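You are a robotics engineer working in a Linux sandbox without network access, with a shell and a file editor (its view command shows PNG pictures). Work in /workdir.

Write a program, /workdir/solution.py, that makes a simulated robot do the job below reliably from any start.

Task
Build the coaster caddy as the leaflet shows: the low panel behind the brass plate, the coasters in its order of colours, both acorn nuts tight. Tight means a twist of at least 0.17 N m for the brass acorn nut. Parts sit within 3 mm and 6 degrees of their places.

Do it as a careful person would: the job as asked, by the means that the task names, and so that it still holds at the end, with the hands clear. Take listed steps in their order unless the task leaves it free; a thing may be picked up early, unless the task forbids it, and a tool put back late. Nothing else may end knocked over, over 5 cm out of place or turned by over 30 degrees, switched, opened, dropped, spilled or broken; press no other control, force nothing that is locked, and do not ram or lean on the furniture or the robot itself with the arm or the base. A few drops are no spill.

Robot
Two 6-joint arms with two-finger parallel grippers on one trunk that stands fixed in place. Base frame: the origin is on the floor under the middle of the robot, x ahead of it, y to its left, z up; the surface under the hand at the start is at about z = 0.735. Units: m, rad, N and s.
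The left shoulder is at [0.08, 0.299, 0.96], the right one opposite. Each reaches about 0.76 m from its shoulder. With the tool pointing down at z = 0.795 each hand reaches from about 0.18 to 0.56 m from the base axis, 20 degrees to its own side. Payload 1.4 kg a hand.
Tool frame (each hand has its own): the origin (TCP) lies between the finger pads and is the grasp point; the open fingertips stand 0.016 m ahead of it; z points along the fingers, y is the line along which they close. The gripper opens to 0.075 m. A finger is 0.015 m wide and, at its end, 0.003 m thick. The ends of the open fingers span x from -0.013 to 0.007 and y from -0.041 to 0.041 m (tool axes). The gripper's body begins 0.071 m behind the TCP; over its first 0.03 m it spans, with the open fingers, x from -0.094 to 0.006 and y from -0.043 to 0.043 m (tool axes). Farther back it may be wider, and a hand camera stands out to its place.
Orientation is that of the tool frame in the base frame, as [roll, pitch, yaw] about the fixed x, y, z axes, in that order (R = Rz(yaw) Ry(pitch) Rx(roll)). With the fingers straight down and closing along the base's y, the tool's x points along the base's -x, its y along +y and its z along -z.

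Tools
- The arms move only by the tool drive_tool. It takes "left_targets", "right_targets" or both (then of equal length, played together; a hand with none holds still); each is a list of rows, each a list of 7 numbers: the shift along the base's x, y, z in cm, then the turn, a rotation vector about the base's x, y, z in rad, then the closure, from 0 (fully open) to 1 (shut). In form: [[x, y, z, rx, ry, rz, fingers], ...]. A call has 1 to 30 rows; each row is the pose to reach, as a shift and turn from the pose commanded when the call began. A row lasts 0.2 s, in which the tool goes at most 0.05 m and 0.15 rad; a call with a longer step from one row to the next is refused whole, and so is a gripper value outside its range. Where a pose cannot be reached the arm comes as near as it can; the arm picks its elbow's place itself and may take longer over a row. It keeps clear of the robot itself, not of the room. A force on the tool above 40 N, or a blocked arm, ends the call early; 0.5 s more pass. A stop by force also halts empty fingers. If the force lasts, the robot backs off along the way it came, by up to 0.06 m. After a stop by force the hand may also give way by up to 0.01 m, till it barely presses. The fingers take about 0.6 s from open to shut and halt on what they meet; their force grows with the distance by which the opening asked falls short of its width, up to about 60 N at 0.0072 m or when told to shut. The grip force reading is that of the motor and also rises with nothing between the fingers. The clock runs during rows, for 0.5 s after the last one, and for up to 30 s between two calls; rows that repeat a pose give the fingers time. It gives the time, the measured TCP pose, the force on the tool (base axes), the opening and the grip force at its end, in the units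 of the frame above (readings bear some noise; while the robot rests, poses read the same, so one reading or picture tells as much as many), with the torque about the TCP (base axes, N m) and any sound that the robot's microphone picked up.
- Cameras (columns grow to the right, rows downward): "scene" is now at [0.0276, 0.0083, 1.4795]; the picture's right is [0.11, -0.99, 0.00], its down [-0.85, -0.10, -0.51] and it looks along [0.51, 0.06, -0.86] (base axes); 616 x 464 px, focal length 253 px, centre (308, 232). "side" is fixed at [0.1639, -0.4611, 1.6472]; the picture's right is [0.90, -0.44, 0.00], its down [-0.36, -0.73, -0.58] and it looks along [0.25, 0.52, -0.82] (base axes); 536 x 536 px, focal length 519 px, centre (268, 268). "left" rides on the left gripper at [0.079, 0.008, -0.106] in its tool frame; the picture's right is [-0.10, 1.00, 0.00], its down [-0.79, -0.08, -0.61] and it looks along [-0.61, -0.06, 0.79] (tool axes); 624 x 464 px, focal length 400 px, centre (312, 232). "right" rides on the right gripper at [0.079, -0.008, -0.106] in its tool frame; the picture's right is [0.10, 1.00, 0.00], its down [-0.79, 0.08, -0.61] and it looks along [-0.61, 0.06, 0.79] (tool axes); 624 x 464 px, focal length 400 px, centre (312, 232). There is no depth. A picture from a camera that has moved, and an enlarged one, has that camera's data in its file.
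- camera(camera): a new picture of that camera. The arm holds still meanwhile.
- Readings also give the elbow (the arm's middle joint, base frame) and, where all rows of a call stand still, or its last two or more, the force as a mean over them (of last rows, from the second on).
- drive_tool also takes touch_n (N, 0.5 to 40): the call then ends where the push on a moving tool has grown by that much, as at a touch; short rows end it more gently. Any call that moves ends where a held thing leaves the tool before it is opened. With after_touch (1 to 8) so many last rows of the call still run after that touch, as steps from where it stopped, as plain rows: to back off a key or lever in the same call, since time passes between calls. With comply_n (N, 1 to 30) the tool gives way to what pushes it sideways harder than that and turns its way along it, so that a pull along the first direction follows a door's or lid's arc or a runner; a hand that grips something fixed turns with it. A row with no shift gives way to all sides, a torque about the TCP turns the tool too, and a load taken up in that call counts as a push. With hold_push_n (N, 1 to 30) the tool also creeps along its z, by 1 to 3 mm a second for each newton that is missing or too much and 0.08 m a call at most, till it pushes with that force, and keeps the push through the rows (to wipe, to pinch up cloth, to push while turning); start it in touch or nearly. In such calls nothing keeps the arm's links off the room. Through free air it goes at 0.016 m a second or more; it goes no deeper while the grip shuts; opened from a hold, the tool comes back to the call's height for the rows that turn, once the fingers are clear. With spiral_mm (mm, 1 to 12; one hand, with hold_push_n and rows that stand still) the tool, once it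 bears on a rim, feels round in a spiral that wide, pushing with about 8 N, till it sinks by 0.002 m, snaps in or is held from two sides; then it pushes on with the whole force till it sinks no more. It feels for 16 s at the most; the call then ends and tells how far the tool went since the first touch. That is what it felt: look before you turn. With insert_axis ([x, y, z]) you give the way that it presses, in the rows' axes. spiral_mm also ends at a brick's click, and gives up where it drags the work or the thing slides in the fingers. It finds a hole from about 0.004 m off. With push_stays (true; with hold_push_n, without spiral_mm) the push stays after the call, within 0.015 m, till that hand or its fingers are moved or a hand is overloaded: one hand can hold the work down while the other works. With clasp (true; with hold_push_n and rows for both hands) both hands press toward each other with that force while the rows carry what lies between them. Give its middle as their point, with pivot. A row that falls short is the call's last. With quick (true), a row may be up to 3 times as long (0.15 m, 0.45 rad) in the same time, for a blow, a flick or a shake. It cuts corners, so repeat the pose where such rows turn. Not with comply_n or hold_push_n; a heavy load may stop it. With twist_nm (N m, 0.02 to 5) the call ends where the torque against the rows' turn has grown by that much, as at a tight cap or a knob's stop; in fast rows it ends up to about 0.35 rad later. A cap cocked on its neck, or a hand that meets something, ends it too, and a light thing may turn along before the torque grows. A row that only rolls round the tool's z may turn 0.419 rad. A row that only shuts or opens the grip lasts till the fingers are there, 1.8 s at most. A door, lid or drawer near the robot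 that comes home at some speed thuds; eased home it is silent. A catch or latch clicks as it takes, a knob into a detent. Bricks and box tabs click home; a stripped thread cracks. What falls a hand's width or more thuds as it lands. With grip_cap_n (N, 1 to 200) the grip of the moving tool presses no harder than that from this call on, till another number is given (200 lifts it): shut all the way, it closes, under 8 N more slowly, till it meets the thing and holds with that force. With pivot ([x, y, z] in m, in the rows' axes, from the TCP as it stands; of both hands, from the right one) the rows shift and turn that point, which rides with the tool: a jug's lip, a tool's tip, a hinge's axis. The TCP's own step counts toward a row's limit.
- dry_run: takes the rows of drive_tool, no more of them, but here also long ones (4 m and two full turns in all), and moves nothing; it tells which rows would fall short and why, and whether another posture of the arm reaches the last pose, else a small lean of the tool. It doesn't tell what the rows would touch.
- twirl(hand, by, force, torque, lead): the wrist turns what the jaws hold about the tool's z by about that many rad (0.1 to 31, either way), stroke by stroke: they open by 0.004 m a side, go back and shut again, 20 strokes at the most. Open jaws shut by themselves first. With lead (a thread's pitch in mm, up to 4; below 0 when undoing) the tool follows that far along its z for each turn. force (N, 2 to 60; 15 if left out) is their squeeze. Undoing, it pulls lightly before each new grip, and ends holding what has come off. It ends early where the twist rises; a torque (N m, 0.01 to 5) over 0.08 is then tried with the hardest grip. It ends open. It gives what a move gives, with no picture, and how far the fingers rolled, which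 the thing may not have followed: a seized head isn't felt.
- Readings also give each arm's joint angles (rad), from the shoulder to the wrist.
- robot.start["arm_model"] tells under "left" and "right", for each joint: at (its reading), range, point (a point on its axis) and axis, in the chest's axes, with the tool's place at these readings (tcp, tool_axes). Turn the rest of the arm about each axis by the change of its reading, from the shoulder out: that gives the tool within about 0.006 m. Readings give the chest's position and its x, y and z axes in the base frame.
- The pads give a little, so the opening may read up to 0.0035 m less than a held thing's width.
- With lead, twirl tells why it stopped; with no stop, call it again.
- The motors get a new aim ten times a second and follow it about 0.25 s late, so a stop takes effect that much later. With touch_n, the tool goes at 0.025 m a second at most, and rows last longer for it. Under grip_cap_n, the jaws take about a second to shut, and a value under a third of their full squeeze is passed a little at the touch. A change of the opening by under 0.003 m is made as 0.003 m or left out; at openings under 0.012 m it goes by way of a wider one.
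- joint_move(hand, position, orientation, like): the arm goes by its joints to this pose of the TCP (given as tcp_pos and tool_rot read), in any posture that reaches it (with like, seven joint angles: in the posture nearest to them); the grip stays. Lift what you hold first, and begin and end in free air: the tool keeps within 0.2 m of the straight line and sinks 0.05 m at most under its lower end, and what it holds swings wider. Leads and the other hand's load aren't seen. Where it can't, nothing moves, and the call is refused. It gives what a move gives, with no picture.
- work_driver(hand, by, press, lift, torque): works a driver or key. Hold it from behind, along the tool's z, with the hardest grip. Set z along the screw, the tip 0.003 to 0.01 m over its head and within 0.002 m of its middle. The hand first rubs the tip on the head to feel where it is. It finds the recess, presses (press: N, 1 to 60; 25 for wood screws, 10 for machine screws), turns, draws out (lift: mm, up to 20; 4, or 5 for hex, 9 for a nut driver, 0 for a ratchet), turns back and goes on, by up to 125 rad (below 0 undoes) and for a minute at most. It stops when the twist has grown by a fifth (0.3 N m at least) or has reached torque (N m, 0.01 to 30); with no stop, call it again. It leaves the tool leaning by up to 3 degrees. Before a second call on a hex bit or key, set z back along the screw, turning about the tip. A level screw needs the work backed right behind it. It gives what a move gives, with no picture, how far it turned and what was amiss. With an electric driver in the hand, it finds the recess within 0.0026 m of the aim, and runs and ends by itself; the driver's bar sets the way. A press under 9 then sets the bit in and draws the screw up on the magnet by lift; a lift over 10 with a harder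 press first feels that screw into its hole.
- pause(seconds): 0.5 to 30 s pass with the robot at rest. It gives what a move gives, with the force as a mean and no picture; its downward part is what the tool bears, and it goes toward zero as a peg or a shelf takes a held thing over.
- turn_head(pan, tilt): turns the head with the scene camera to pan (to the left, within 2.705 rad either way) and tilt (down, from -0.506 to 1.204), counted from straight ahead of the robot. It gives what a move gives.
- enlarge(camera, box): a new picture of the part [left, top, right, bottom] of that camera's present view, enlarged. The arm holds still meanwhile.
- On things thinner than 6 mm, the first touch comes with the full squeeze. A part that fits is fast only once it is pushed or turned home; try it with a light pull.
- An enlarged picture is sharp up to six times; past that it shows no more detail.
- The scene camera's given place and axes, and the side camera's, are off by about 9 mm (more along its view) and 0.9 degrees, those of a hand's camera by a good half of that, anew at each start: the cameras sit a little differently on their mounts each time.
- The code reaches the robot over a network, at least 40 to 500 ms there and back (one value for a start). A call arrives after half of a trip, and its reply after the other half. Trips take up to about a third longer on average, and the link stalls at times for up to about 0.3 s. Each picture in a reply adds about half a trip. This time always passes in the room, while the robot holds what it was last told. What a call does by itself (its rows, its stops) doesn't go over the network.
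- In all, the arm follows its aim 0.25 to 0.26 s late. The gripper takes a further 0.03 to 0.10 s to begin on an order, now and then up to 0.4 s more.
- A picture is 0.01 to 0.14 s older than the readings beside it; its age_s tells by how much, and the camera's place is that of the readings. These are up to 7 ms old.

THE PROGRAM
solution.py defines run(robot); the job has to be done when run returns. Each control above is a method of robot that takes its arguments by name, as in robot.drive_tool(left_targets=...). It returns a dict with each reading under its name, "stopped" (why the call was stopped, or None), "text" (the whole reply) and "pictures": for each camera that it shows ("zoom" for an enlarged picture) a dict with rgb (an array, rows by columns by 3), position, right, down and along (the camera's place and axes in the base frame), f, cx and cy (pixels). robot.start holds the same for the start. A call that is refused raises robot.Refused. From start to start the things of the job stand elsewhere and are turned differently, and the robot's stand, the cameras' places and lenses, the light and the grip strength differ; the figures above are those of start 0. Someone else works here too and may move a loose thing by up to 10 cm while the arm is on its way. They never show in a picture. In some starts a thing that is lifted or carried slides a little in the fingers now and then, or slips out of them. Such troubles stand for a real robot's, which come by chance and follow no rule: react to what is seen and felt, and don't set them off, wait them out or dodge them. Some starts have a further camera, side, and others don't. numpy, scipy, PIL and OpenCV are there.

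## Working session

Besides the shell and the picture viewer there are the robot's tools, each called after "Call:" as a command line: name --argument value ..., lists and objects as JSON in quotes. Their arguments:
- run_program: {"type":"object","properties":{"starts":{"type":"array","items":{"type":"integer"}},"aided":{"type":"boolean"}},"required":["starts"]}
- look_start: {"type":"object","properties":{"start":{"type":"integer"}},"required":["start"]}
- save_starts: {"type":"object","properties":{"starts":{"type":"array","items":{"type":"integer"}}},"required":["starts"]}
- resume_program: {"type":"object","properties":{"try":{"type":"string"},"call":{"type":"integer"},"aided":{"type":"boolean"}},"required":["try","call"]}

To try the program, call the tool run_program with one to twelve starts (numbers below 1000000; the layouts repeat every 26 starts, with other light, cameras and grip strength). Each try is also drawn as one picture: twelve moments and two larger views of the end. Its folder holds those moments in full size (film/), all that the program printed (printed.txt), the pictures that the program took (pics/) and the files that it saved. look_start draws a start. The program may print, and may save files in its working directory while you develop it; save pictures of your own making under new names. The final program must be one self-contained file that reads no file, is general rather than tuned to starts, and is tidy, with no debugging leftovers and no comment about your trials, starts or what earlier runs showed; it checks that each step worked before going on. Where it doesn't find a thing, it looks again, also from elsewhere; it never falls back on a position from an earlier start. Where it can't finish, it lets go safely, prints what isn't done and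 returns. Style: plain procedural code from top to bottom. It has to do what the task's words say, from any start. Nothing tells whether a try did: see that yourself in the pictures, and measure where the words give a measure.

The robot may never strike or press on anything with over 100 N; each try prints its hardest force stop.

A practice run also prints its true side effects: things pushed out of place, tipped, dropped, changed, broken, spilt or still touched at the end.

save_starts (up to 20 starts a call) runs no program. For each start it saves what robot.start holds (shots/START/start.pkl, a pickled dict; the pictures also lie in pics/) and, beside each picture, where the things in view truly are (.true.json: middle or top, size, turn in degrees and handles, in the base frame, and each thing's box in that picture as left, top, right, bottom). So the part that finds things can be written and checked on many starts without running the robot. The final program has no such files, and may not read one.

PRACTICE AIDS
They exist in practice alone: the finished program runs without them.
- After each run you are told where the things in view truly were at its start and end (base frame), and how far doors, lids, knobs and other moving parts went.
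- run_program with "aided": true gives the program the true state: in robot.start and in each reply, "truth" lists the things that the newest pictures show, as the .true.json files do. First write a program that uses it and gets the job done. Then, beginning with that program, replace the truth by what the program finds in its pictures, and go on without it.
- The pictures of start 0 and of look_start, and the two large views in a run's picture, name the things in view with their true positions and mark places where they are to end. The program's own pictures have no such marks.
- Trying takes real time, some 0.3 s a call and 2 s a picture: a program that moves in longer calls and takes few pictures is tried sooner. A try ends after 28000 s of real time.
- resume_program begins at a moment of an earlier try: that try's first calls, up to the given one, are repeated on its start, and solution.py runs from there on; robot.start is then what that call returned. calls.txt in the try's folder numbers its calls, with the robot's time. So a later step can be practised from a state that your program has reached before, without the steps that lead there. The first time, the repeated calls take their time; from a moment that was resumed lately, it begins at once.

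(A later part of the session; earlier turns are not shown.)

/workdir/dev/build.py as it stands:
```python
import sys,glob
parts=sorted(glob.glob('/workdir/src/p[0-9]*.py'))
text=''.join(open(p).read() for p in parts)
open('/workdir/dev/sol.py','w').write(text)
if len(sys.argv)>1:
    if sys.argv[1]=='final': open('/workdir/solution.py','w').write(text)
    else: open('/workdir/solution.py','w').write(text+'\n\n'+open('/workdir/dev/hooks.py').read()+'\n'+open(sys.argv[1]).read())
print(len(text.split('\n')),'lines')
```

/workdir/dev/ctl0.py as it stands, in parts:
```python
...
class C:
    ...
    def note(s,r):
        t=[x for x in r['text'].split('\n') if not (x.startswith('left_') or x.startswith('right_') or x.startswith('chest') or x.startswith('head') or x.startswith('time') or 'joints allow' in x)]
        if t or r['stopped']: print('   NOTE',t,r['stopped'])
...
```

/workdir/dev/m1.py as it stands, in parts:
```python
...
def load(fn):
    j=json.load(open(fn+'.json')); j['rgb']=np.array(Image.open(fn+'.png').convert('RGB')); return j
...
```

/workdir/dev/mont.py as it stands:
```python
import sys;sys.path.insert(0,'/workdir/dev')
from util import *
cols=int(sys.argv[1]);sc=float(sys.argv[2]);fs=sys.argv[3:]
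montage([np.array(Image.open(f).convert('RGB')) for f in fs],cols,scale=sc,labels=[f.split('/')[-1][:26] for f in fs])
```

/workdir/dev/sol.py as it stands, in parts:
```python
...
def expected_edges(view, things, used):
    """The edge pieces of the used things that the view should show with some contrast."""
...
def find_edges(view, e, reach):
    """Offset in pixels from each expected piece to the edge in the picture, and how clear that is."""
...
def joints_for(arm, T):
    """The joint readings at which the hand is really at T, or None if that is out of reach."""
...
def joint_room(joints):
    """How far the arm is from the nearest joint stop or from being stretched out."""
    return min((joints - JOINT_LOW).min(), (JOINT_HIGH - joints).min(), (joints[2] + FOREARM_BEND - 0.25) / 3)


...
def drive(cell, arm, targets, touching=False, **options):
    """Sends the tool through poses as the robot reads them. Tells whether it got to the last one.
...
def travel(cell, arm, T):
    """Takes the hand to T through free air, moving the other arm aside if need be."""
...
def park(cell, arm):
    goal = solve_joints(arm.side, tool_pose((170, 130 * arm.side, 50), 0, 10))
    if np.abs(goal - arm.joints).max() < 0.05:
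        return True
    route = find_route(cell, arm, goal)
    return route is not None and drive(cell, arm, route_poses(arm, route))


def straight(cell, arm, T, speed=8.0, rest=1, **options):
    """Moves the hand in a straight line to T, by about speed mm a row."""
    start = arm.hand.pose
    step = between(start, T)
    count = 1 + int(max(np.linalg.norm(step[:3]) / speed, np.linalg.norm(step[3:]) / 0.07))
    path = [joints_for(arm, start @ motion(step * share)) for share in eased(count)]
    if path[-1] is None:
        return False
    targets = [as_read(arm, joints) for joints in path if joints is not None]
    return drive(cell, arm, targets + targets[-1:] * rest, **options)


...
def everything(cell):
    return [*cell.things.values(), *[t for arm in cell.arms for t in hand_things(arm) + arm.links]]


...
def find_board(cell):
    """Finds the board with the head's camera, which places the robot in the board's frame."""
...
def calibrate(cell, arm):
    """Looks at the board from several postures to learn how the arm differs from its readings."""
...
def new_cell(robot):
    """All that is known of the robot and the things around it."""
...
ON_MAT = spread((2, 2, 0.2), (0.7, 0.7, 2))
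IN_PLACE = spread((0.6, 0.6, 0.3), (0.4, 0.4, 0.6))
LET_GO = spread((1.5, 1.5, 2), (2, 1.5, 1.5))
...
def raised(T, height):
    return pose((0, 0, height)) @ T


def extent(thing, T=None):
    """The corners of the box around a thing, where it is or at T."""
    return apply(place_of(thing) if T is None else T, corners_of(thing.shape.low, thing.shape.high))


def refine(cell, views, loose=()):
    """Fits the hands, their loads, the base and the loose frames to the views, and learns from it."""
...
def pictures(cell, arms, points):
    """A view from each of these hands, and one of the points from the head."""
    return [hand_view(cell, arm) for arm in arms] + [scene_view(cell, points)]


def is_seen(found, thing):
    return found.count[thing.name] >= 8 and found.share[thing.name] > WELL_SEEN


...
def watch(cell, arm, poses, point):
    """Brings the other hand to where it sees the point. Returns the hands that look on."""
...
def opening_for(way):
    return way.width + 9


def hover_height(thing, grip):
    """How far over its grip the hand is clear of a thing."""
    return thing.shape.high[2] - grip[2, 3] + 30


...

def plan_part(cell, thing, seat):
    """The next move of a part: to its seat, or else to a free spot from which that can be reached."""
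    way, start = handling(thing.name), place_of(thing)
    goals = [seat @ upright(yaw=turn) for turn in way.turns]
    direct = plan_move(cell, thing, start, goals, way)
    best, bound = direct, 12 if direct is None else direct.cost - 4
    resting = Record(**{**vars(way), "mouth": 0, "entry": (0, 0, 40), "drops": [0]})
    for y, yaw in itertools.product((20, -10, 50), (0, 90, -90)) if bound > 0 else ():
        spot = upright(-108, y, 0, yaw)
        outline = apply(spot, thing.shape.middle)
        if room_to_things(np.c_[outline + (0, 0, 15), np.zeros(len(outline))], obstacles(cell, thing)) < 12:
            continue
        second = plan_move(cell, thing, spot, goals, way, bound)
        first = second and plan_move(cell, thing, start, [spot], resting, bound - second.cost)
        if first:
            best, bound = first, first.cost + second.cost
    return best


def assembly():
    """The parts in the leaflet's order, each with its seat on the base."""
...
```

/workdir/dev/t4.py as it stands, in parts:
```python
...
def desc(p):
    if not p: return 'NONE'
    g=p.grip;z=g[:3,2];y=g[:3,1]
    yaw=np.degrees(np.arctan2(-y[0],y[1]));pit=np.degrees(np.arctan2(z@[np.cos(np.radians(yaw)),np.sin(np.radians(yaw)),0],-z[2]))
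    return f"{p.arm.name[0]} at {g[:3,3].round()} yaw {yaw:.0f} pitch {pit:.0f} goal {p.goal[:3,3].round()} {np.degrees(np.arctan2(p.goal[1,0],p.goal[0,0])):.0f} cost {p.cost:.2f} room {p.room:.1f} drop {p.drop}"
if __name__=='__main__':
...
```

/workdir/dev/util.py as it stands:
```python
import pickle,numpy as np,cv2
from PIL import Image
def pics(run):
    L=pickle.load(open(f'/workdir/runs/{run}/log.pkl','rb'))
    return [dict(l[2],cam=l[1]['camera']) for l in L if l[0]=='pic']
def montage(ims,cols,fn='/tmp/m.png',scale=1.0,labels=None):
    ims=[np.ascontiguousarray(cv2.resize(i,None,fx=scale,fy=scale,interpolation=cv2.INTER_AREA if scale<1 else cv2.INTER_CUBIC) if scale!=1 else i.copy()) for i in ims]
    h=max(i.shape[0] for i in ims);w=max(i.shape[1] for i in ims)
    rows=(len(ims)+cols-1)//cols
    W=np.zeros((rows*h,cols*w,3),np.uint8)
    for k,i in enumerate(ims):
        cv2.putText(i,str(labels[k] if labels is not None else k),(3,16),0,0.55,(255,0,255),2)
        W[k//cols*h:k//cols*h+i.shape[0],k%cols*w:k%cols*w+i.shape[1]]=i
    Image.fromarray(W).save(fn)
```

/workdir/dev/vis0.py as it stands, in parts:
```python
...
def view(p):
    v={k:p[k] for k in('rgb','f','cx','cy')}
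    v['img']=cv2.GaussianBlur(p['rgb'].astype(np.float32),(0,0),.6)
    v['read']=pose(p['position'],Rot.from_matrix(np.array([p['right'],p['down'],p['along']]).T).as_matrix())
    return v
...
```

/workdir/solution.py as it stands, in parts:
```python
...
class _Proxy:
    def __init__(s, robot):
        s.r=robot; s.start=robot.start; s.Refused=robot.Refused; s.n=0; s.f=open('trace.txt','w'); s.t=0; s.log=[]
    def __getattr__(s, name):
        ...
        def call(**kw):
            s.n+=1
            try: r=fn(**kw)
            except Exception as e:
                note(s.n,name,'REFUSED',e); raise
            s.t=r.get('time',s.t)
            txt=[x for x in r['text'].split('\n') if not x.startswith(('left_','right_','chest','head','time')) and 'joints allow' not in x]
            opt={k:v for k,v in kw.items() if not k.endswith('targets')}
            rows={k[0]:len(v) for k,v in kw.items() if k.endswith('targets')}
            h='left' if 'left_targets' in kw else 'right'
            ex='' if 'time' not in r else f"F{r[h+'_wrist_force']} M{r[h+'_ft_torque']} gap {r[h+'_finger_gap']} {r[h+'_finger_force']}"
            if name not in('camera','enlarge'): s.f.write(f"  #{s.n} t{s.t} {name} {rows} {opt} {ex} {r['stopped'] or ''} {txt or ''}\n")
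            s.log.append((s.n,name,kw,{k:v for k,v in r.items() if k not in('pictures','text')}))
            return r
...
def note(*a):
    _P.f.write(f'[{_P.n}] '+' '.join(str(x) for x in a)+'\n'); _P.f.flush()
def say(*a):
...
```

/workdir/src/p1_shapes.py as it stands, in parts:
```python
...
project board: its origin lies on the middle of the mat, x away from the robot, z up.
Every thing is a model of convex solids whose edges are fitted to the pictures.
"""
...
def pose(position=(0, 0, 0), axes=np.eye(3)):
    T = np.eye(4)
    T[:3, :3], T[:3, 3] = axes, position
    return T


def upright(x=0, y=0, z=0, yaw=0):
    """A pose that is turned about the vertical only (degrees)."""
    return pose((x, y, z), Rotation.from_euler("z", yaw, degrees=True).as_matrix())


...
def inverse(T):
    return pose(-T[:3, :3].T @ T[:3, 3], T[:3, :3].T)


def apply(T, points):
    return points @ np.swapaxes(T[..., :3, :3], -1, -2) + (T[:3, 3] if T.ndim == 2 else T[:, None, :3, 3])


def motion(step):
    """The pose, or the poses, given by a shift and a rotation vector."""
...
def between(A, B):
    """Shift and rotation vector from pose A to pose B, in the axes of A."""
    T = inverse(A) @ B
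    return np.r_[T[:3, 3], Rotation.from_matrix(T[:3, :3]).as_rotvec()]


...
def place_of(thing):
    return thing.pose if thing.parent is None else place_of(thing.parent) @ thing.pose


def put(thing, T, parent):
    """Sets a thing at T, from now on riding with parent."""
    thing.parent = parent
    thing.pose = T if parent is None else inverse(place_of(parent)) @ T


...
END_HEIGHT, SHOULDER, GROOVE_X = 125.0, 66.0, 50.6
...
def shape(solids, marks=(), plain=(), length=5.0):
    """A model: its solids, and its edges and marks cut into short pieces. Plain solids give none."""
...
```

```bash
cd /workdir; cat > src/p7_handling.py <<'E'


# ---------------------------------------------------------------- taking and placing

def set_opening(cell, arm, opening, **options):
    arm.opening = opening
    drive(cell, arm, [arm.command] * 2, touching=True, **options)


def hand_for(arm, T):
    """The hand's pose at which its load is at T."""
    return T @ inverse(arm.grip.pose @ arm.load.pose)


def apart(A, B, lever=60):
    """How far two poses are apart, a turn counting by what it does at the lever's end."""
    step = between(A, B)
    return max(np.linalg.norm(step[:3]), lever * np.linalg.norm(step[3:]))


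def rise(cell, arm, height):
    """Lifts the hand by height, or by as much of it as the arm can."""
    for share in np.linspace(1, 0.1, 10):
        T = raised(arm.hand.pose, share * height)
        joints = joints_for(arm, T)
        if joints is not None and joint_room(joints) > min(0.04, joint_room(arm.joints)):
            return straight(cell, arm, T, speed=12, rest=0)
    return False


def holds(arm, way):
    return way.width - 3.5 < arm.gap < way.width + 1.5


def take(cell, thing, plan):
    """Grips a thing and lifts it. Tells whether the hand has it."""
    arm, height = plan.arm, hover_height(thing, plan.grip)
    arm.opening = opening_for(plan.way)
    if not travel(cell, arm, raised(place_of(thing) @ plan.grip, height)):
        return False
    if not is_seen(refine(cell, pictures(cell, [arm], extent(thing)), [(thing, ON_MAT)]), thing):
        return False
    T = place_of(thing) @ plan.grip
    for level in (height - 10, 0):
        straight(cell, arm, raised(T, level))
    if apart(arm.hand.pose, T) > 1.2:
        straight(cell, arm, T)
    arm.grip.pose = motion(between(arm.hand.pose, T) * (1, 0, 1, 0, 1, 0))
    set_opening(cell, arm, 0)
    if not holds(arm, plan.way):
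        set_opening(cell, arm, opening_for(plan.way))
        rise(cell, arm, height)
        return False
    thing.parent, thing.pose, arm.load = arm.grip, inverse(plan.grip), thing
    rise(cell, arm, 120)
    return holds(arm, plan.way)


def let_go(cell, arm, way, parent):
    """Eases the arm, opens the fingers and draws the hand up from what it held."""
    thing, height = arm.load, hover_height(arm.load, inverse(arm.load.pose))
    put(thing, place_of(thing), parent)
    arm.load, arm.opening = None, opening_for(way) - 2
    drive(cell, arm, [arm.read] * 4)
    rise(cell, arm, height + 15)


def seat_of(cell, thing, seat):
    """Where a part has to go now: panels follow the grooves of the ends, all else the base."""
    T = place_of(cell.things["base"]) @ seat
    if not thing.name.endswith("panel"):
        return T
    right, left = [apply(inverse(T) @ place_of(cell.things[name]), np.array([s * seat[0, 3], 3.4, SHOULDER]))
                   for name, s in (("right end", 1), ("left end", -1))]
    middle = (left + right) / 2
    return T @ upright(middle[0], middle[1], 0, -np.degrees(np.arctan((left - right)[0] / (left - right)[1])))


def neighbours(cell, thing):
    """The placed parts whose play matters for this one."""
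    return [(cell.things[name], IN_PLACE) for name in ("right end", "left end") if thing.name.endswith("panel")]


def look_at_load(cell, arms, goal):
    thing = arms[0].load
    points = np.r_[extent(thing)[::2], extent(thing, goal)]
    return refine(cell, pictures(cell, arms, points), neighbours(cell, thing))


TAPS = [(0, 0), (0, 0), (0, 0.6), (0, -0.6), (0.7, 0), (-0.7, 0), (0.7, 0.9), (-0.7, -0.9), (0.7, -0.9), (-0.7, 0.9)]


def enter(cell, arms, seat, mouth):
    """Lines the load up over its opening and taps it down until it goes in."""
    arm, thing, aim = arms[0], arms[0].load, np.zeros(6)
    for level, looks in ((12, True), (7, False), (3.5, True)):
        straight(cell, arm, hand_for(arm, raised(seat_of(cell, thing, seat), mouth + level)))
        if looks:
            look_at_load(cell, arms, seat_of(cell, thing, seat))
    for tap in TAPS:
        goal = raised(seat_of(cell, thing, seat), mouth) @ upright(*tap)
        straight(cell, arm, hand_for(arm, raised(goal @ motion(aim), 2.5)), touching=True)
        aim += between(place_of(thing), goal) * (1, 1, 0, 0.5, 0.5, 1) * 0.7
        straight(cell, arm, hand_for(arm, raised(goal @ motion(aim), -5.5)), speed=3, touching=True)
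        if between(goal, place_of(thing))[2] < -3:
            return aim
        look_at_load(cell, arms, goal)
        goal = raised(seat_of(cell, thing, seat), mouth) @ upright(*tap)
        if between(goal, place_of(thing))[2] < -3:
            return aim
        aim += between(place_of(thing), goal) * (1, 1, 0, 0, 0, 1) * 0.7
    return None


def insert(cell, thing, plan, seat):
    """Carries the load to its seat and lets it go there. Tells whether it went in."""
    arm, way = plan.arm, plan.way
    mouth = raised(seat_of(cell, thing, seat), way.mouth)
    if not travel(cell, arm, hand_for(arm, pose(way.entry) @ raised(mouth, 5))):
        return False
    poses = [hand_for(arm, raised(mouth, height)) for height in (5, -way.mouth / 2, plan.drop - way.mouth)]
    arms = watch(cell, arm, poses, mouth[:3, 3])
    aim = enter(cell, arms, seat, way.mouth)
    if aim is None:
        return False
    stations = [h for h in (110, 70, 18) if plan.drop + 5 < h < way.mouth - 15]
    for height in stations + [plan.drop or -2]:
        goal = raised(seat_of(cell, thing, seat), height)
        straight(cell, arm, hand_for(arm, goal @ motion(aim)), speed=6, touching=True)
        if height == 18:
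            look_at_load(cell, arms, goal)
        aim += between(place_of(thing), raised(seat_of(cell, thing, seat), height)) * (1, 1, 0, 1, 1, 1) * 0.7
    goal = seat_of(cell, thing, seat)
    if between(goal, place_of(thing))[2] > plan.drop + 2.5:
        return False
    let_go(cell, arm, way, cell.things["base"])
    put(thing, goal, cell.things["base"])
    found = refine(cell, pictures(cell, arms, extent(thing)), [(thing, LET_GO)])
    return is_seen(found, thing) and apart(place_of(thing), seat_of(cell, thing, seat), 30) < 2.2


def set_down(cell, thing, plan):
    """Stands the load on the mat."""
    arm = plan.arm
    if not travel(cell, arm, hand_for(arm, raised(plan.goal, 45))):
        return False
    straight(cell, arm, hand_for(arm, raised(plan.goal, 10)))
    look_at_load(cell, [arm], plan.goal)
    straight(cell, arm, hand_for(arm, raised(plan.goal, 3)))
    straight(cell, arm, hand_for(arm, raised(plan.goal, -2)), speed=3, touching=True)
    let_go(cell, arm, plan.way, None)
    return True


def fit_part(cell, thing, seat):
    for _ in range(2):
        base = place_of(cell.things["base"])
        plan = plan_part(cell, thing, base @ seat)
        if plan is None or not take(cell, thing, plan):
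            return False
        if plan.way.mouth:
            return insert(cell, thing, plan, inverse(base) @ plan.goal)
        set_down(cell, thing, plan)
    return False
E
cat > dev/hooks.py <<'E'
# ---- development hooks
import pickle as _pk, os as _os, time as _time, sys as _sys, traceback as _tb
np.set_printoptions(precision=2, suppress=True, linewidth=200)
class _Proxy:
    def __init__(s, robot):
        s.r=robot; s.start=robot.start; s.Refused=robot.Refused; s.n=0; s.f=open('trace.txt','w'); s.t=0; s.log=[]; s.t0=_time.time(); s.real={}
    def __getattr__(s, name):
        fn=getattr(s.r,name)
        def call(**kw):
            s.n+=1;t=_time.time()
            try: r=fn(**kw)
            except Exception as e:
                note(s.n,name,'REFUSED',e); raise
            a=s.real.setdefault(name,[0,0]);a[0]+=1;a[1]+=_time.time()-t
            s.t=r.get('time',s.t)
            txt=[x for x in r['text'].split('\n') if not x.startswith(('left_','right_','chest','head','time')) and 'joints allow' not in x]
            opt={k:v for k,v in kw.items() if not k.endswith('targets')}
            rows=''.join(k[0]+str(len(v)) for k,v in kw.items() if k.endswith('targets'))
            h='left' if 'left_targets' in kw else 'right'
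            ex='' if 'time' not in r else f"F{r[h+'_wrist_force']} Mz{r[h+'_ft_torque'][2]} gap {1000*r[h+'_finger_gap']:.1f} {r[h+'_finger_force']}"
            if name not in('camera','enlarge'): s.f.write(f"  #{s.n} t{s.t} {name if name!='drive_tool' else ''}{rows} {opt or ''} {ex} {r['stopped'] or ''} {txt or ''}\n")
            s.log.append((s.n,name,kw,{k:v for k,v in r.items() if k not in('pictures','text')}))
            return r
        return call
_P=None
def note(*a):
    _P.f.write(f'[{_P.n}] '+' '.join(str(x) for x in a)+'\n'); _P.f.flush()
def say(*a):
    print(*a); note(*a)
def deg(d): return np.asarray(d)*np.repeat([1,180/np.pi],3)
def save_state(cell,tag):
    r=cell.robot; cell.robot=None
    _pk.dump(cell,open(f'state_{_P.n:04d}_{tag.replace(" ","_")}.pkl','wb')); cell.robot=r
def load_state(robot,fn):
    cell=_pk.load(open(fn,'rb')); cell.robot=robot; _P.n=int(_os.path.basename(fn).split('_')[1]); return cell
def _overlay(view,things,used=None,z=1):
    used=used or [t for t in things if len(t.shape.middle)]
    e=expected_edges(view,things,used)
    im=cv2.resize((255*(view.image/255.)**.7).astype(np.uint8),None,fx=z,fy=z,interpolation=cv2.INTER_CUBIC)
    if not len(e.point): return im
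    off,w=find_edges(view,e,np.full(len(e.point),3.))
    f=lambda p:tuple(int(x) for x in ((p+.5)*z-.5)*16)
    for i in np.flatnonzero(~e.line):
        col=(255,0,0) if w[i]==0 else ((0,255,0) if abs(off[i])<.8 else (255,255,0))
        cv2.line(im,f(e.pixel[i]-e.along[i]*.4),f(e.pixel[i]+e.along[i]*.4),col,1,cv2.LINE_AA,4)
    return im
def _begin(robot):
    global _P
    _P=_Proxy(robot); return _P
def _end():
    note('real',round(_time.time()-_P.t0),{k:(v[0],round(v[1])) for k,v in _P.real.items()},'cpu',round(_time.process_time()))
    _pk.dump(_P.log,open('log.pkl','wb')); _P.f.flush()
def _desc(p):
    if not p: return 'NONE'
    g=p.grip;z=g[:3,2];y=g[:3,1]
    yaw=np.degrees(np.arctan2(-y[0],y[1]));pit=np.degrees(np.arctan2(z@[np.cos(np.radians(yaw)),np.sin(np.radians(yaw)),0],-z[2]))
    return f"{p.arm.name[0]} at {g[:3,3].round()} yaw {yaw:.0f} pitch {pit:.0f} goal {p.goal[:3,3].round()} {np.degrees(np.arctan2(p.goal[1,0],p.goal[0,0])):.0f} cost {p.cost:.2f} room {p.room:.1f} drop {p.drop}"
_G=Record(seat=None,thing=None,cell=None)
def _rel(cell):
    if _G.thing is None or _G.seat is None: return ''
    return deg(between(seat_of(cell,_G.thing,_G.seat),place_of(_G.thing)))
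def _wrap(name,show=None,before=None):
    fn=globals()[name]
    def w(*a,**k):
        if before: before(*a,**k)
        r=fn(*a,**k)
        if show: show(r,*a,**k)
        return r
    globals()[name]=w
def _show_refine(f,cell,views,loose=()):
    names=['board','base']+[a.load.name for a in cell.arms if a.load]+[t.name for t,_ in loose]
    note('look',' '.join(f"{k}:{f.count[k]}/{f.share[k]:.2f}" for k in names if k in f.count),'rel',_rel(cell),'base',deg(between(np.eye(4),cell.things['base'].pose))[[0,1,5]],*[f"grip {deg(between(np.eye(4),a.grip.pose))}" for a in cell.arms if a.load])
    ims=[_overlay(v,everything(cell),z=1.5) for v in views]
    h=max(i.shape[0] for i in ims)
    cv2.imwrite(f'o_{_P.n:04d}.jpg',np.hstack([np.pad(i,((0,h-i.shape[0]),(0,0),(0,0))) for i in ims])[...,::-1])
def _set_seat(cell,thing,plan,seat): _G.thing,_G.seat=thing,seat
def _no_seat(*a,**k): _G.thing=None
_wrap('refine',_show_refine)
_wrap('plan_part',lambda r,cell,thing,seat:note('PLAN',thing.name,_desc(r)))
_wrap('take',lambda r,cell,thing,plan:note('TAKE',thing.name,r),_no_seat)
_wrap('insert',lambda r,cell,thing,*a:note('INSERT',thing.name,r,_rel(cell)),_set_seat)
_wrap('enter',lambda r,*a:note('ENTER',None if r is None else deg(r)))
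_wrap('travel',lambda r,cell,arm,T:r or note('travel failed',arm.name,T[:3,3]))
_wrap('straight',lambda r,cell,arm,T,**k:note('   ->',r if not r else '', 'rel' if arm.load and _G.thing else 'err',_rel(cell) if arm.load and _G.thing else deg(between(T,arm.hand.pose))))
E
cat > dev/e3.py <<'E'
RESUME=None
def run(robot):
    robot=_begin(robot)
    try:
        if RESUME: cell=load_state(robot,RESUME)
        else:
            cell=new_cell(robot)
            for arm in cell.arms: park(cell,arm)
            find_board(cell)
            for arm in cell.arms:
                calibrate(cell,arm);park(cell,arm)
            save_state(cell,'cal')
        for name,seat in assembly().items():
            th=cell.things[name]
            if th.parent is cell.things['base']: continue
            ok=fit_part(cell,th,seat);say(name,ok);save_state(cell,name)
            if not ok: break
    except Exception:
        say(_tb.format_exc())
    _end()
E
cd dev; python3 build.py e3.py
```

```text
1341 lines
```

Call:
run_program --starts '[2]'

```text
start 2: the program ran to its end; ended at 385 s after 175 calls; force stops 0; side effects: none; picture: runs/009_start2/film.png
truly, at the start (base frame, m): walnut caddy end middle [0.53, -0.213, 0.806], turned 90.0 degrees; walnut caddy end middle [0.53, -0.283, 0.806], turned 90.0 degrees; tall leather panel middle [0.455, 0.202, 0.776], turned -90.0 degrees; low leather panel middle [0.4, 0.202, 0.762], turned -90.0 degrees; small burgundy coaster middle [0.54, 0.181, 0.789], turned -90.0 degrees; small green coaster middle [0.54, 0.292, 0.789], turned -90.0 degrees; small black coaster middle [0.54, 0.107, 0.789], turned -90.0 degrees; small black coaster middle [0.54, 0.218, 0.789], turned -90.0 degrees; small green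 coaster middle [0.54, 0.144, 0.789], turned -90.0 degrees; small burgundy coaster middle [0.54, 0.255, 0.789], turned -90.0 degrees; caddy handle middle [0.41, -0.253, 0.76], turned -90.0 degrees; brass acorn nut middle [0.473, -0.358, 0.754], turned 165.0 degrees; brass acorn nut middle [0.55, -0.353, 0.754], turned -90.0 degrees; caddy base middle [0.5, -0.043, 0.822], turned -90.0 degrees; caddy project board middle [0.5, -0.043, 0.752], turned -90.0 degrees; brass letter y type middle [0.57, 0.438, 0.754], turned 87.0 degrees
truly, at the end (base frame, m): walnut caddy end middle [0.501, 0.05, 0.816], turned -90.0 degrees; walnut caddy end middle [0.5, -0.137, 0.816], turned 89.0 degrees; tall leather panel middle [0.551, -0.046, 0.786], turned -90.0 degrees; low leather panel middle [0.4, 0.202, 0.762], turned -90.0 degrees; small burgundy coaster middle [0.54, 0.181, 0.789], turned -90.0 degrees; small green coaster middle [0.54, 0.292, 0.789], turned -90.0 degrees; small black coaster middle [0.54, 0.107, 0.789], turned -90.0 degrees; small black coaster middle [0.54, 0.218, 0.789], turned -90.0 degrees; small green coaster middle [0.54, 0.144, 0.789], turned -90.0 degrees; small burgundy coaster middle [0.54, 0.255, 0.789], turned -90.0 degrees; caddy handle middle [0.41, -0.253, 0.76], turned -90.0 degrees; brass acorn nut middle [0.473, -0.358, 0.754], turned 165.0 degrees; brass acorn nut middle [0.55, -0.353, 0.754], turned -90.0 degrees; caddy base middle [0.5, -0.043, 0.822], turned -90.0 degrees; caddy project board middle [0.5, -0.043, 0.752], turned -90.0 degrees; caddy leaflet middle [0.861, -0.082, 0.868], turned -86.0 degrees
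right end True
left end True
tall panel False
```

```bash
cd /workdir/runs/009_start2; ls *.pkl; sed -n '/PLAN right end/,$p' trace.txt | cut -c1-210
```

```text
log.pkl
state_0032_cal.pkl
state_0065_right_end.pkl
state_0114_left_end.pkl
state_0175_tall_panel.pkl
[32] PLAN right end r at [  0.   0. 105.] yaw -0 pitch 40 goal [  0. -93.  10.] 0 cost 0.54 room 7.9 drop 0
  #33 t103.7 r18  F[-0.5, -0.5, -0.3] Mz-0.01 gap 25.5 0.1  
[35] look board:112/0.91 base:58/0.90 right end:160/0.85 rel  base [-0.48  0.24 -0.02]
  #36 t107.0 r3  F[-0.1, -0.4, 0.1] Mz0.0 gap 25.5 0.0  
[36]    ->  err [ 0.    0.36 -0.45 -0.12  0.01  0.09]
  #37 t109.4 r7  F[0.8, 0.2, 0.7] Mz0.0 gap 25.5 0.1  
[37]    ->  err [-1.28  0.39  0.19  0.2  -0.11 -0.1 ]
  #38 t110.8 r2  F[-1.0, -0.7, -0.3] Mz0.0 gap 25.5 0.1  
[38]    ->  err [ 1.14  0.04  0.35  0.18  0.05 -0.17]
  #39 t112.4 r2  F[0.0, 0.1, 0.0] Mz0.02 gap 15.7 52.3  
  #40 t115.6 r11  F[0.2, 1.0, -1.9] Mz-0.02 gap 15.7 51.6  
[40]    ->  err [ 3.73 -0.54  1.62  0.06  0.79  0.03]
[40] TAKE right end True
  #41 t118.7 r10  F[-1.3, -1.1, -2.2] Mz-0.03 gap 15.7 52.1  
  #42 t125.3 l27  F[0.9, -1.1, 0.8] Mz0.01 gap 75.0 0.0  
  #43 t126.9 r3  F[-1.7, 0.1, -1.3] Mz0.02 gap 15.7 51.9  
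[43]    ->  rel [ -1.62  -1.5  156.91  -0.43   0.41   0.01]
[46] look board:259/0.95 base:289/0.91 right end:203/0.77 rel [ -2.25  -1.22 157.83  -0.14   0.4    0.07] base [ 0.   -0.03  0.01] grip [-1.41 -0.19 -1.18 -0.31 -0.05  0.09]
  #47 t131.0 r2  F[0.8, 0.2, -0.8] Mz-0.01 gap 15.7 52.5  
[47]    ->  rel [  0.66  -0.29 154.45   0.09  -0.29  -0.12]
  #48 t132.4 r2  F[-2.1, -0.5, -2.4] Mz0.0 gap 15.7 51.9  
[48]    ->  rel [ -0.26   0.49 151.66  -0.08  -0.    -0.04]
[51] look board:261/0.96 base:282/0.89 right end:197/0.75 rel [ -0.24   1.15 151.7    0.01   0.03  -0.05] base [ 0.05 -0.05 -0.  ] grip [-1.46 -0.2  -1.21 -0.29 -0.    0.11]
  #52 t136.5 r2  F[1.5, 0.2, -1.0] Mz-0.03 gap 15.7 51.9  
[52]    ->  rel [ -0.88   0.39 149.05   0.22   0.26   0.07]
  #53 t138.2 r4  F[1.8, -0.2, -0.9] Mz-0.04 gap 15.7 52.1  
[53]    ->  rel [  0.34   0.08 140.64   0.17   0.05  -0.01]
[53] ENTER [ 0.63 -0.28  0.   -0.08 -0.09 -0.05]
  #54 t140.6 r7  F[0.5, 0.7, -0.2] Mz0.0 gap 15.7 51.7  
[54]    ->  rel [  0.16  -0.3  110.95   0.01  -0.02  -0.08]
  #55 t143.2 r8  F[0.3, -0.2, 0.3] Mz-0.04 gap 15.7 52.1  
[55]    ->  rel [ 0.03  0.03 70.91  0.01 -0.03 -0.01]
  #56 t146.2 r10  F[-0.4, 0.6, -0.3] Mz0.01 gap 15.7 51.9  
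[56]    ->  rel [ 0.59  0.21 18.95  0.02 -0.16  0.05]
[59] look board:211/0.96 base:224/0.89 right end:161/0.71 rel [ 0.02  2.27 18.41  0.91  0.47  0.61] base [-0.1  -0.12 -0.09] grip [-1.44 -0.04 -0.75 -1.14  0.49  0.35]
  #60 t150.9 r5  F[-0.8, -0.7, 4.8] Mz0.03 gap 15.7 51.9  
[60]    ->  rel [ 0.85  1.5  -0.18  0.32 -0.36 -0.02]
  #61 t152.7 r4  F[0.7, 0.4, 0.3] Mz0.01 gap 22.7 0.0  
  #62 t154.9 r6  F[0.7, 0.1, -0.8] Mz0.0 gap 22.7 0.0  
[62]    ->  err [ 0.14  0.29  0.33 -0.03 -0.08  0.01]
[65] look board:216/0.97 base:249/0.76 right end:191/0.84 rel [ 0.48 -0.66 -0.   -0.12  0.16 -0.48] base [-0.05 -0.06 -0.12]
[65] INSERT right end True [ 0.48 -0.66 -0.   -0.12  0.16 -0.48]
[65] right end True
[65] PLAN left end r at [  0.   0. 105.] yaw -0 pitch 30 goal [-108.   20.    0.] 90 cost 0.45 room 8.0 drop 0
  #66 t162.8 r6  F[-1.4, -0.3, -0.1] Mz0.01 gap 25.8 0.1  
[68] look board:125/0.96 base:121/0.67 left end:160/0.89 rel  base [ 0.06  0.01 -0.17]
  #69 t166.2 r3  F[-0.3, 0.1, 0.0] Mz-0.02 gap 25.8 0.0  
[69]    ->  err [ 0.94 -0.3  -0.71 -0.04  0.26 -0.04]
  #70 t168.6 r7  F[-0.2, -0.4, 0.9] Mz-0.03 gap 25.8 0.1  
[70]    ->  err [-0.41  0.31  0.86 -0.05  0.28 -0.07]
  #71 t170.2 r2  F[0.7, -0.5, 2.3] Mz0.01 gap 15.7 52.4  
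  #72 t173.1 r10  F[-0.6, 0.2, -1.4] Mz-0.03 gap 15.7 51.6  
[72]    ->  err [ 3.31 -0.06  2.74  0.07  0.48 -0.08]
[72] TAKE left end True
  #73 t179.4 l26  F[1.2, 0.8, 1.1] Mz-0.03 gap 75.0 0.1  
  #74 t185.6 r25  F[-0.2, -0.6, -1.2] Mz0.03 gap 15.7 52.3  
  #75 t187.8 r6  F[0.2, -0.1, -0.3] Mz0.05 gap 15.7 52.1  
[75]    ->  err [-1.15  1.39  0.02 -0.12 -0.07 -0.23]
[77] look board:138/0.77 base:348/0.84 left end:145/0.87 rel  base [ 0.09 -0.13 -0.  ] grip [-0.47 -0.   -0.87  0.41 -0.   -0.06]
  #78 t191.3 r3  F[0.0, 1.1, -0.2] Mz0.01 gap 15.7 51.8  
[78]    ->  err [-0.39 -0.63 -0.27  0.27  0.17  0.08]
  #79 t192.9 r3  F[0.1, -0.6, 5.2] Mz-0.02 gap 15.7 52.2  
[79]    ->  err [-0.77 -0.3  -1.08 -0.06  0.18 -0.07]
  #80 t194.7 r4  F[-1.1, -1.0, 0.3] Mz0.0 gap 22.7 0.2  
  #81 t196.9 r6  F[1.3, -0.8, -0.2] Mz-0.04 gap 22.7 0.0  
[81]    ->  err [ 1.64  0.15  1.87 -0.03  0.13  0.1 ]
[81] PLAN left end l at [  0.   0. 105.] yaw 180 pitch 50 goal [ 0. 93. 10.] 180 cost 0.72 room 7.8 drop 0
  #82 t203.3 r25  F[1.3, -0.3, 1.0] Mz-0.06 gap 22.7 0.0  
  #83 t210.0 l28  F[-1.1, 1.3, -0.5] Mz0.01 gap 24.6 0.1  
[85] look board:112/0.96 base:197/0.81 left end:175/0.79 rel  base [ 0.19 -0.29 -0.08]
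  #86 t213.4 l3  F[-0.4, 0.3, 0.4] Mz0.0 gap 24.6 0.1  
[86]    ->  err [-0.09 -0.5   0.38  0.11 -0.07  0.02]
  #87 t215.6 l6  F[0.0, 0.1, 1.1] Mz-0.01 gap 24.6 0.0  
[87]    ->  err [-0.43 -0.57 -0.08  0.02 -0.06  0.11]
  #88 t217.2 l2  F[0.1, -0.3, 0.3] Mz-0.02 gap 15.7 52.1  
  #89 t220.4 l11  F[-0.1, -0.2, -1.8] Mz-0.01 gap 15.7 51.1  
[89]    ->  err [ 4.18 -1.15  2.34  0.29  0.33 -0.4 ]
[89] TAKE left end True
  #90 t226.5 l25  F[0.4, -0.7, -0.5] Mz-0.01 gap 15.7 52.5  
  #91 t232.1 r21  F[-1.4, -0.5, -1.2] Mz0.02 gap 75.0 0.0  
  #92 t233.7 l3  F[3.2, -2.3, 0.8] Mz0.01 gap 15.7 51.9  
[92]    ->  rel [  0.25  -1.05 159.53  -0.38  -0.09   0.31]
[95] look board:325/0.90 base:232/0.95 left end:151/0.64 rel [  0.38  -0.55 158.31  -0.47  -0.03   0.12] base [-0.04 -0.29 -0.04] grip [ 0.53 -0.24  0.09  0.02 -0.15  0.08]
  #96 t237.9 l2  F[0.8, -1.9, -1.4] Mz-0.01 gap 15.7 52.3  
[96]    ->  rel [ -1.07  -0.73 152.88   0.22   0.2    0.31]
  #97 t239.3 l2  F[-0.4, 0.4, -1.2] Mz0.0 gap 15.7 52.2  
[97]    ->  rel [ -0.36   0.8  152.63   0.17   0.08   0.11]
[100] look board:321/0.89 base:225/0.93 left end:155/0.71 rel [ -0.42   0.21 153.55  -0.09   0.     0.4 ] base [-0.05 -0.3  -0.04] grip [ 0.47 -0.19 -0.03 -0.36  0.03  0.14]
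  #101 t243.6 l2  F[1.4, -1.2, -0.8] Mz0.02 gap 15.7 52.2  
[101]    ->  rel [  0.2   -0.09 149.29  -0.17  -0.08   0.21]
  #102 t245.4 l4  F[0.9, -0.8, -0.8] Mz0.01 gap 15.7 51.8  
[102]    ->  rel [ -0.14  -0.26 140.48  -0.26  -0.05  -0.22]
[102] ENTER [-0.17  0.08  0.    0.06  0.03 -0.15]
  #103 t247.8 l7  F[1.0, 0.0, -0.6] Mz0.01 gap 15.7 51.8  
[103]    ->  rel [  0.07  -0.77 110.07  -0.12   0.06  -0.26]
  #104 t250.4 l8  F[0.0, -0.4, -0.6] Mz0.03 gap 15.7 51.8  
[104]    ->  rel [ 0.01  0.19 70.67 -0.2   0.07 -0.32]
  #105 t253.4 l10  F[0.5, -0.3, -0.3] Mz0.02 gap 15.7 52.0  
[105]    ->  rel [ 0.39 -0.05 18.07  0.15 -0.17  0.18]
[108] look board:218/0.87 base:121/0.93 left end:115/0.82 rel [ 0.6   0.19 18.01  0.34 -0.13  0.04] base [-0.14 -0.39 -0.03] grip [ 0.89 -0.19 -0.58 -0.12 -0.07  0.09]
  #109 t258.5 l5  F[-1.0, 0.4, 3.1] Mz-0.09 gap 15.7 52.5  
[109]    ->  rel [-0.55  0.03 -0.47  0.06  0.06  0.18]
  #110 t260.3 l4  F[0.0, 0.0, 0.3] Mz0.0 gap 22.7 0.1  
  #111 t262.4 l6  F[-0.2, 0.9, -1.8] Mz0.03 gap 22.7 0.2  
[111]    ->  err [-1.16 -0.92  1.18  0.2  -0.26  0.  ]
[114] look board:294/0.89 base:163/0.89 left end:135/0.74 rel [-0.19  0.6   0.15  0.16 -0.1   0.45] base [-0.07 -0.44 -0.08]
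[114] INSERT left end True [-0.19  0.6   0.15  0.16 -0.1   0.45]
[114] left end True
[114] PLAN tall panel l at [ 0.  0. 58.] yaw -90 pitch 15 goal [-108.   50.    0.] 0 cost 0.33 room 8.0 drop 0
  #115 t279.0 l26  F[0.3, -0.5, -0.9] Mz-0.02 gap 14.7 0.1  
[117] look board:318/0.73 base:18/1.00 tall panel:181/0.77 rel  base [ 0.04 -0.05 -0.07]
  #118 t282.8 l3  F[0.3, 0.2, 0.2] Mz-0.04 gap 14.7 0.1  
[118]    ->  err [-0.26 -0.75 -0.6   0.09  0.17 -0.06]
  #119 t284.7 l5  F[0.0, -0.1, 1.0] Mz0.01 gap 14.7 0.1  
[119]    ->  err [ 0.42 -0.64  0.46  0.02  0.06 -0.06]
  #120 t286.4 l2  F[-0.4, 0.3, -0.6] Mz0.01 gap 5.3 52.2  
  #121 t289.6 l11  F[0.1, -1.1, -2.2] Mz-0.01 gap 5.3 52.1  
[121]    ->  err [ 0.88 -0.03  2.07  0.25 -0.31  0.36]
[121] TAKE tall panel True
  #122 t293.4 l14  F[1.3, -1.1, -0.5] Mz-0.01 gap 5.3 51.8  
  #123 t295.6 l6  F[0.1, -1.5, 0.1] Mz-0.03 gap 5.3 51.7  
[123]    ->  err [-0.57  0.64 -1.35  0.01  0.07 -0.07]
[125] look board:65/0.95 base:361/0.80 tall panel:142/0.84 right end:40/0.75 left end:38/0.58 rel  base [ 0.03 -0.32 -0.02] grip [-1.47 -0.03 -0.74  0.01  0.71 -0.4 ]
  #126 t299.2 l3  F[1.5, -0.4, -0.6] Mz0.03 gap 5.3 52.3  
[126]    ->  err [ 0.75 -0.45  1.63 -0.19  0.33 -0.01]
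  #127 t300.8 l3  F[-0.2, 0.0, 2.0] Mz0.03 gap 5.3 52.3  
[127]    ->  err [-0.71  0.53 -1.98 -0.08 -0.03  0.24]
  #128 t302.6 l4  F[-0.1, -0.2, -0.8] Mz0.01 gap 13.3 0.1  
  #129 t304.7 l5  F[0.2, 0.0, -1.1] Mz-0.01 gap 13.3 0.0  
[129]    ->  err [ 1.17 -0.17  0.28  0.1  -0.01 -0.06]
[129] PLAN tall panel r at [ 0.  0. 58.] yaw 90 pitch 50 goal [51. -0. 10.] -0 cost 1.53 room 5.8 drop 0
  #130 t312.5 l28  F[-0.6, -0.8, -1.6] Mz0.02 gap 13.3 0.0  
  #131 t316.1 r12  F[1.4, 0.9, 0.2] Mz-0.01 gap 15.3 0.1  
[133] look board:206/0.88 base:132/0.82 tall panel:176/0.69 rel  base [ 0.1  -0.22 -0.01]
  #134 t319.6 r3  F[0.8, 0.7, 0.1] Mz0.0 gap 15.3 0.1  
[134]    ->  err [-0.84 -0.51 -0.79 -0.01  0.   -0.32]
  #135 t321.6 r5  F[0.4, -0.3, 0.2] Mz-0.01 gap 15.3 0.0  
[135]    ->  err [-0.04  0.25  0.27 -0.2   0.16  0.06]
  #136 t323.3 r2  F[1.0, 0.5, 0.6] Mz-0.02 gap 5.2 52.5  
  #137 t326.5 r11  F[0.2, -0.9, -1.8] Mz-0.03 gap 5.2 51.6  
[137]    ->  err [ 2.11  0.96  1.51  0.07 -0.06  0.36]
[137] TAKE tall panel True
  #138 t329.9 r11  F[-2.3, -0.4, -0.2] Mz-0.01 gap 5.2 52.3  
  #139 t336.2 l24  F[-0.3, 0.0, -0.1] Mz-0.01 gap 74.5 0.2  
  #140 t339.8 r13  F[-3.2, -0.7, -1.1] Mz0.01 gap 5.2 52.0  
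[140]    ->  rel [ 0.25 -0.35 77.85 -0.27  0.01 -0.02]
[143] look board:143/0.93 base:491/0.80 tall panel:206/0.71 right end:184/0.86 left end:211/0.70 rel [-0.23  0.99 78.87  0.19  0.08  0.51] base [-0.08 -0.18 -0.03] grip [-0.72  0.35 -0.6  -0.37 -0.5  -0.12]
  #144 t344.6 r2  F[-3.2, 0.1, -0.8] Mz-0.02 gap 5.2 51.8  
[144]    ->  rel [ 0.12  0.63 72.77  0.24  0.07  0.46]
  #145 t346.0 r2  F[6.6, 0.7, -0.6] Mz0.04 gap 5.2 51.9  
[145]    ->  rel [-0.79 -0.1  68.43 -0.01  0.05 -0.24]
[148] look board:149/0.92 base:506/0.82 tall panel:191/0.74 right end:180/0.84 left end:205/0.70 rel [-0.77 -0.9  67.03 -0.06 -0.04 -0.39] base [-0.11 -0.16 -0.03] grip [-0.44  0.48 -0.4  -0.21 -0.5  -0.24]
  #149 t350.5 r2  F[-2.0, -1.0, -0.6] Mz-0.04 gap 5.2 51.7  
[149]    ->  rel [ 1.62  0.16 70.57  0.1  -0.48 -0.08]
  #150 t352.4 r5  F[0.1, -0.4, 0.1] Mz-0.02 gap 5.2 52.1  
[150]    ->  rel [ 0.31  2.45 64.59  0.73 -0.32 -0.01]
[153] look board:145/0.91 base:397/0.82 tall panel:188/0.72 right end:150/0.87 left end:188/0.68 rel [ 0.5   2.75 65.7   1.   -0.41  0.05] base [-0.01 -0.18 -0.01] grip [-0.52  0.61 -0.67 -0.3  -0.63 -0.32]
  #154 t356.8 r2  F[-1.3, -0.3, -0.7] Mz-0.02 gap 5.2 52.1  
[154]    ->  rel [-1.95  0.15 70.13  0.58  0.31  0.12]
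  #155 t358.8 r5  F[-0.3, -0.8, -1.3] Mz-0.03 gap 5.2 52.3  
[155]    ->  rel [-0.97 -1.22 63.79 -0.08  0.21  0.03]
[158] look board:148/0.94 base:397/0.81 tall panel:183/0.73 right end:154/0.86 left end:182/0.70 rel [-0.65 -0.74 63.52 -0.11  0.16  0.08] base [-0.04 -0.16  0.  ] grip [-0.62  0.57 -0.44 -0.29 -0.57 -0.28]
  #159 t363.1 r2  F[-1.6, 0.0, -2.7] Mz0.03 gap 5.2 51.8  
[159]    ->  rel [ 0.41 -0.14 69.77 -0.02  0.03  0.11]
  #160 t365.1 r5  F[2.6, 0.2, 3.9] Mz-0.05 gap 5.2 51.5  
[160]    ->  rel [ 1.51  2.7  65.66  0.47 -0.34  0.17]
[163] look board:144/0.92 base:400/0.83 tall panel:188/0.77 right end:147/0.88 left end:187/0.68 rel [ 1.78  2.28 66.41  0.52 -0.4   0.22] base [ 0.01 -0.19 -0.  ] grip [-0.6   0.51 -0.76 -0.32 -0.56 -0.33]
  #164 t369.5 r2  F[-2.7, -0.1, -1.4] Mz0.04 gap 5.2 52.2  
[164]    ->  rel [-0.85 -0.44 70.5   0.3   0.08 -0.  ]
  #165 t371.5 r5  F[2.3, 0.8, -0.4] Mz0.01 gap 5.2 52.0  
[165]    ->  rel [-0.57 -1.68 60.79 -0.02  0.05  0.  ]
[165] ENTER [-0.46 -2.48  0.   -0.33  0.02 -0.35]
  #166 t374.3 r9  F[0.2, 0.0, 0.0] Mz0.05 gap 5.2 52.3  
[166]    ->  rel [-0.68 -1.14 20.66  0.07 -0.02 -0.13]
[169] look board:135/0.87 base:481/0.83 tall panel:137/0.83 right end:160/0.84 left end:162/0.69 rel [-0.35  0.   20.17 -0.18 -0.06 -0.1 ] base [-0.02 -0.13 -0.05] grip [-0.51  0.32 -0.12 -0.18 -0.35 -0.2 ]
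  #170 t379.3 r5  F[0.6, 0.7, -0.1] Mz-0.03 gap 5.2 51.8  
[170]    ->  rel [-0.51 -1.35  0.1   0.    0.07 -0.03]
  #171 t381.0 r4  F[1.6, 0.5, -0.1] Mz0.0 gap 13.2 0.1  
  #172 t383.1 r5  F[4.8, 2.0, -0.2] Mz0.0 gap 13.2 0.1  
[172]    ->  err [ 0.8  -0.34 -0.15  0.3  -0.29 -0.18]
[175] look board:169/0.92 base:578/0.81 tall panel:182/0.68 rel [ 2.12  1.84  1.14 -0.88 -2.68 -0.79] base [-0.12 -0.13 -0.05]
[175] INSERT tall panel False [ 2.12  1.84  1.14 -0.88 -2.68 -0.79]
[175] tall panel False
[175] real 610 {'drive_tool': (101, 435), 'turn_head': (1, 2), 'camera': (50, 83), 'enlarge': (23, 38)} cpu 54
```

```bash
cd /workdir/runs/009_start2; python3 /workdir/dev/mont.py 1 0.7 o_0059.jpg o_0153.jpg o_0175.jpg
```

```text
(no output)
```

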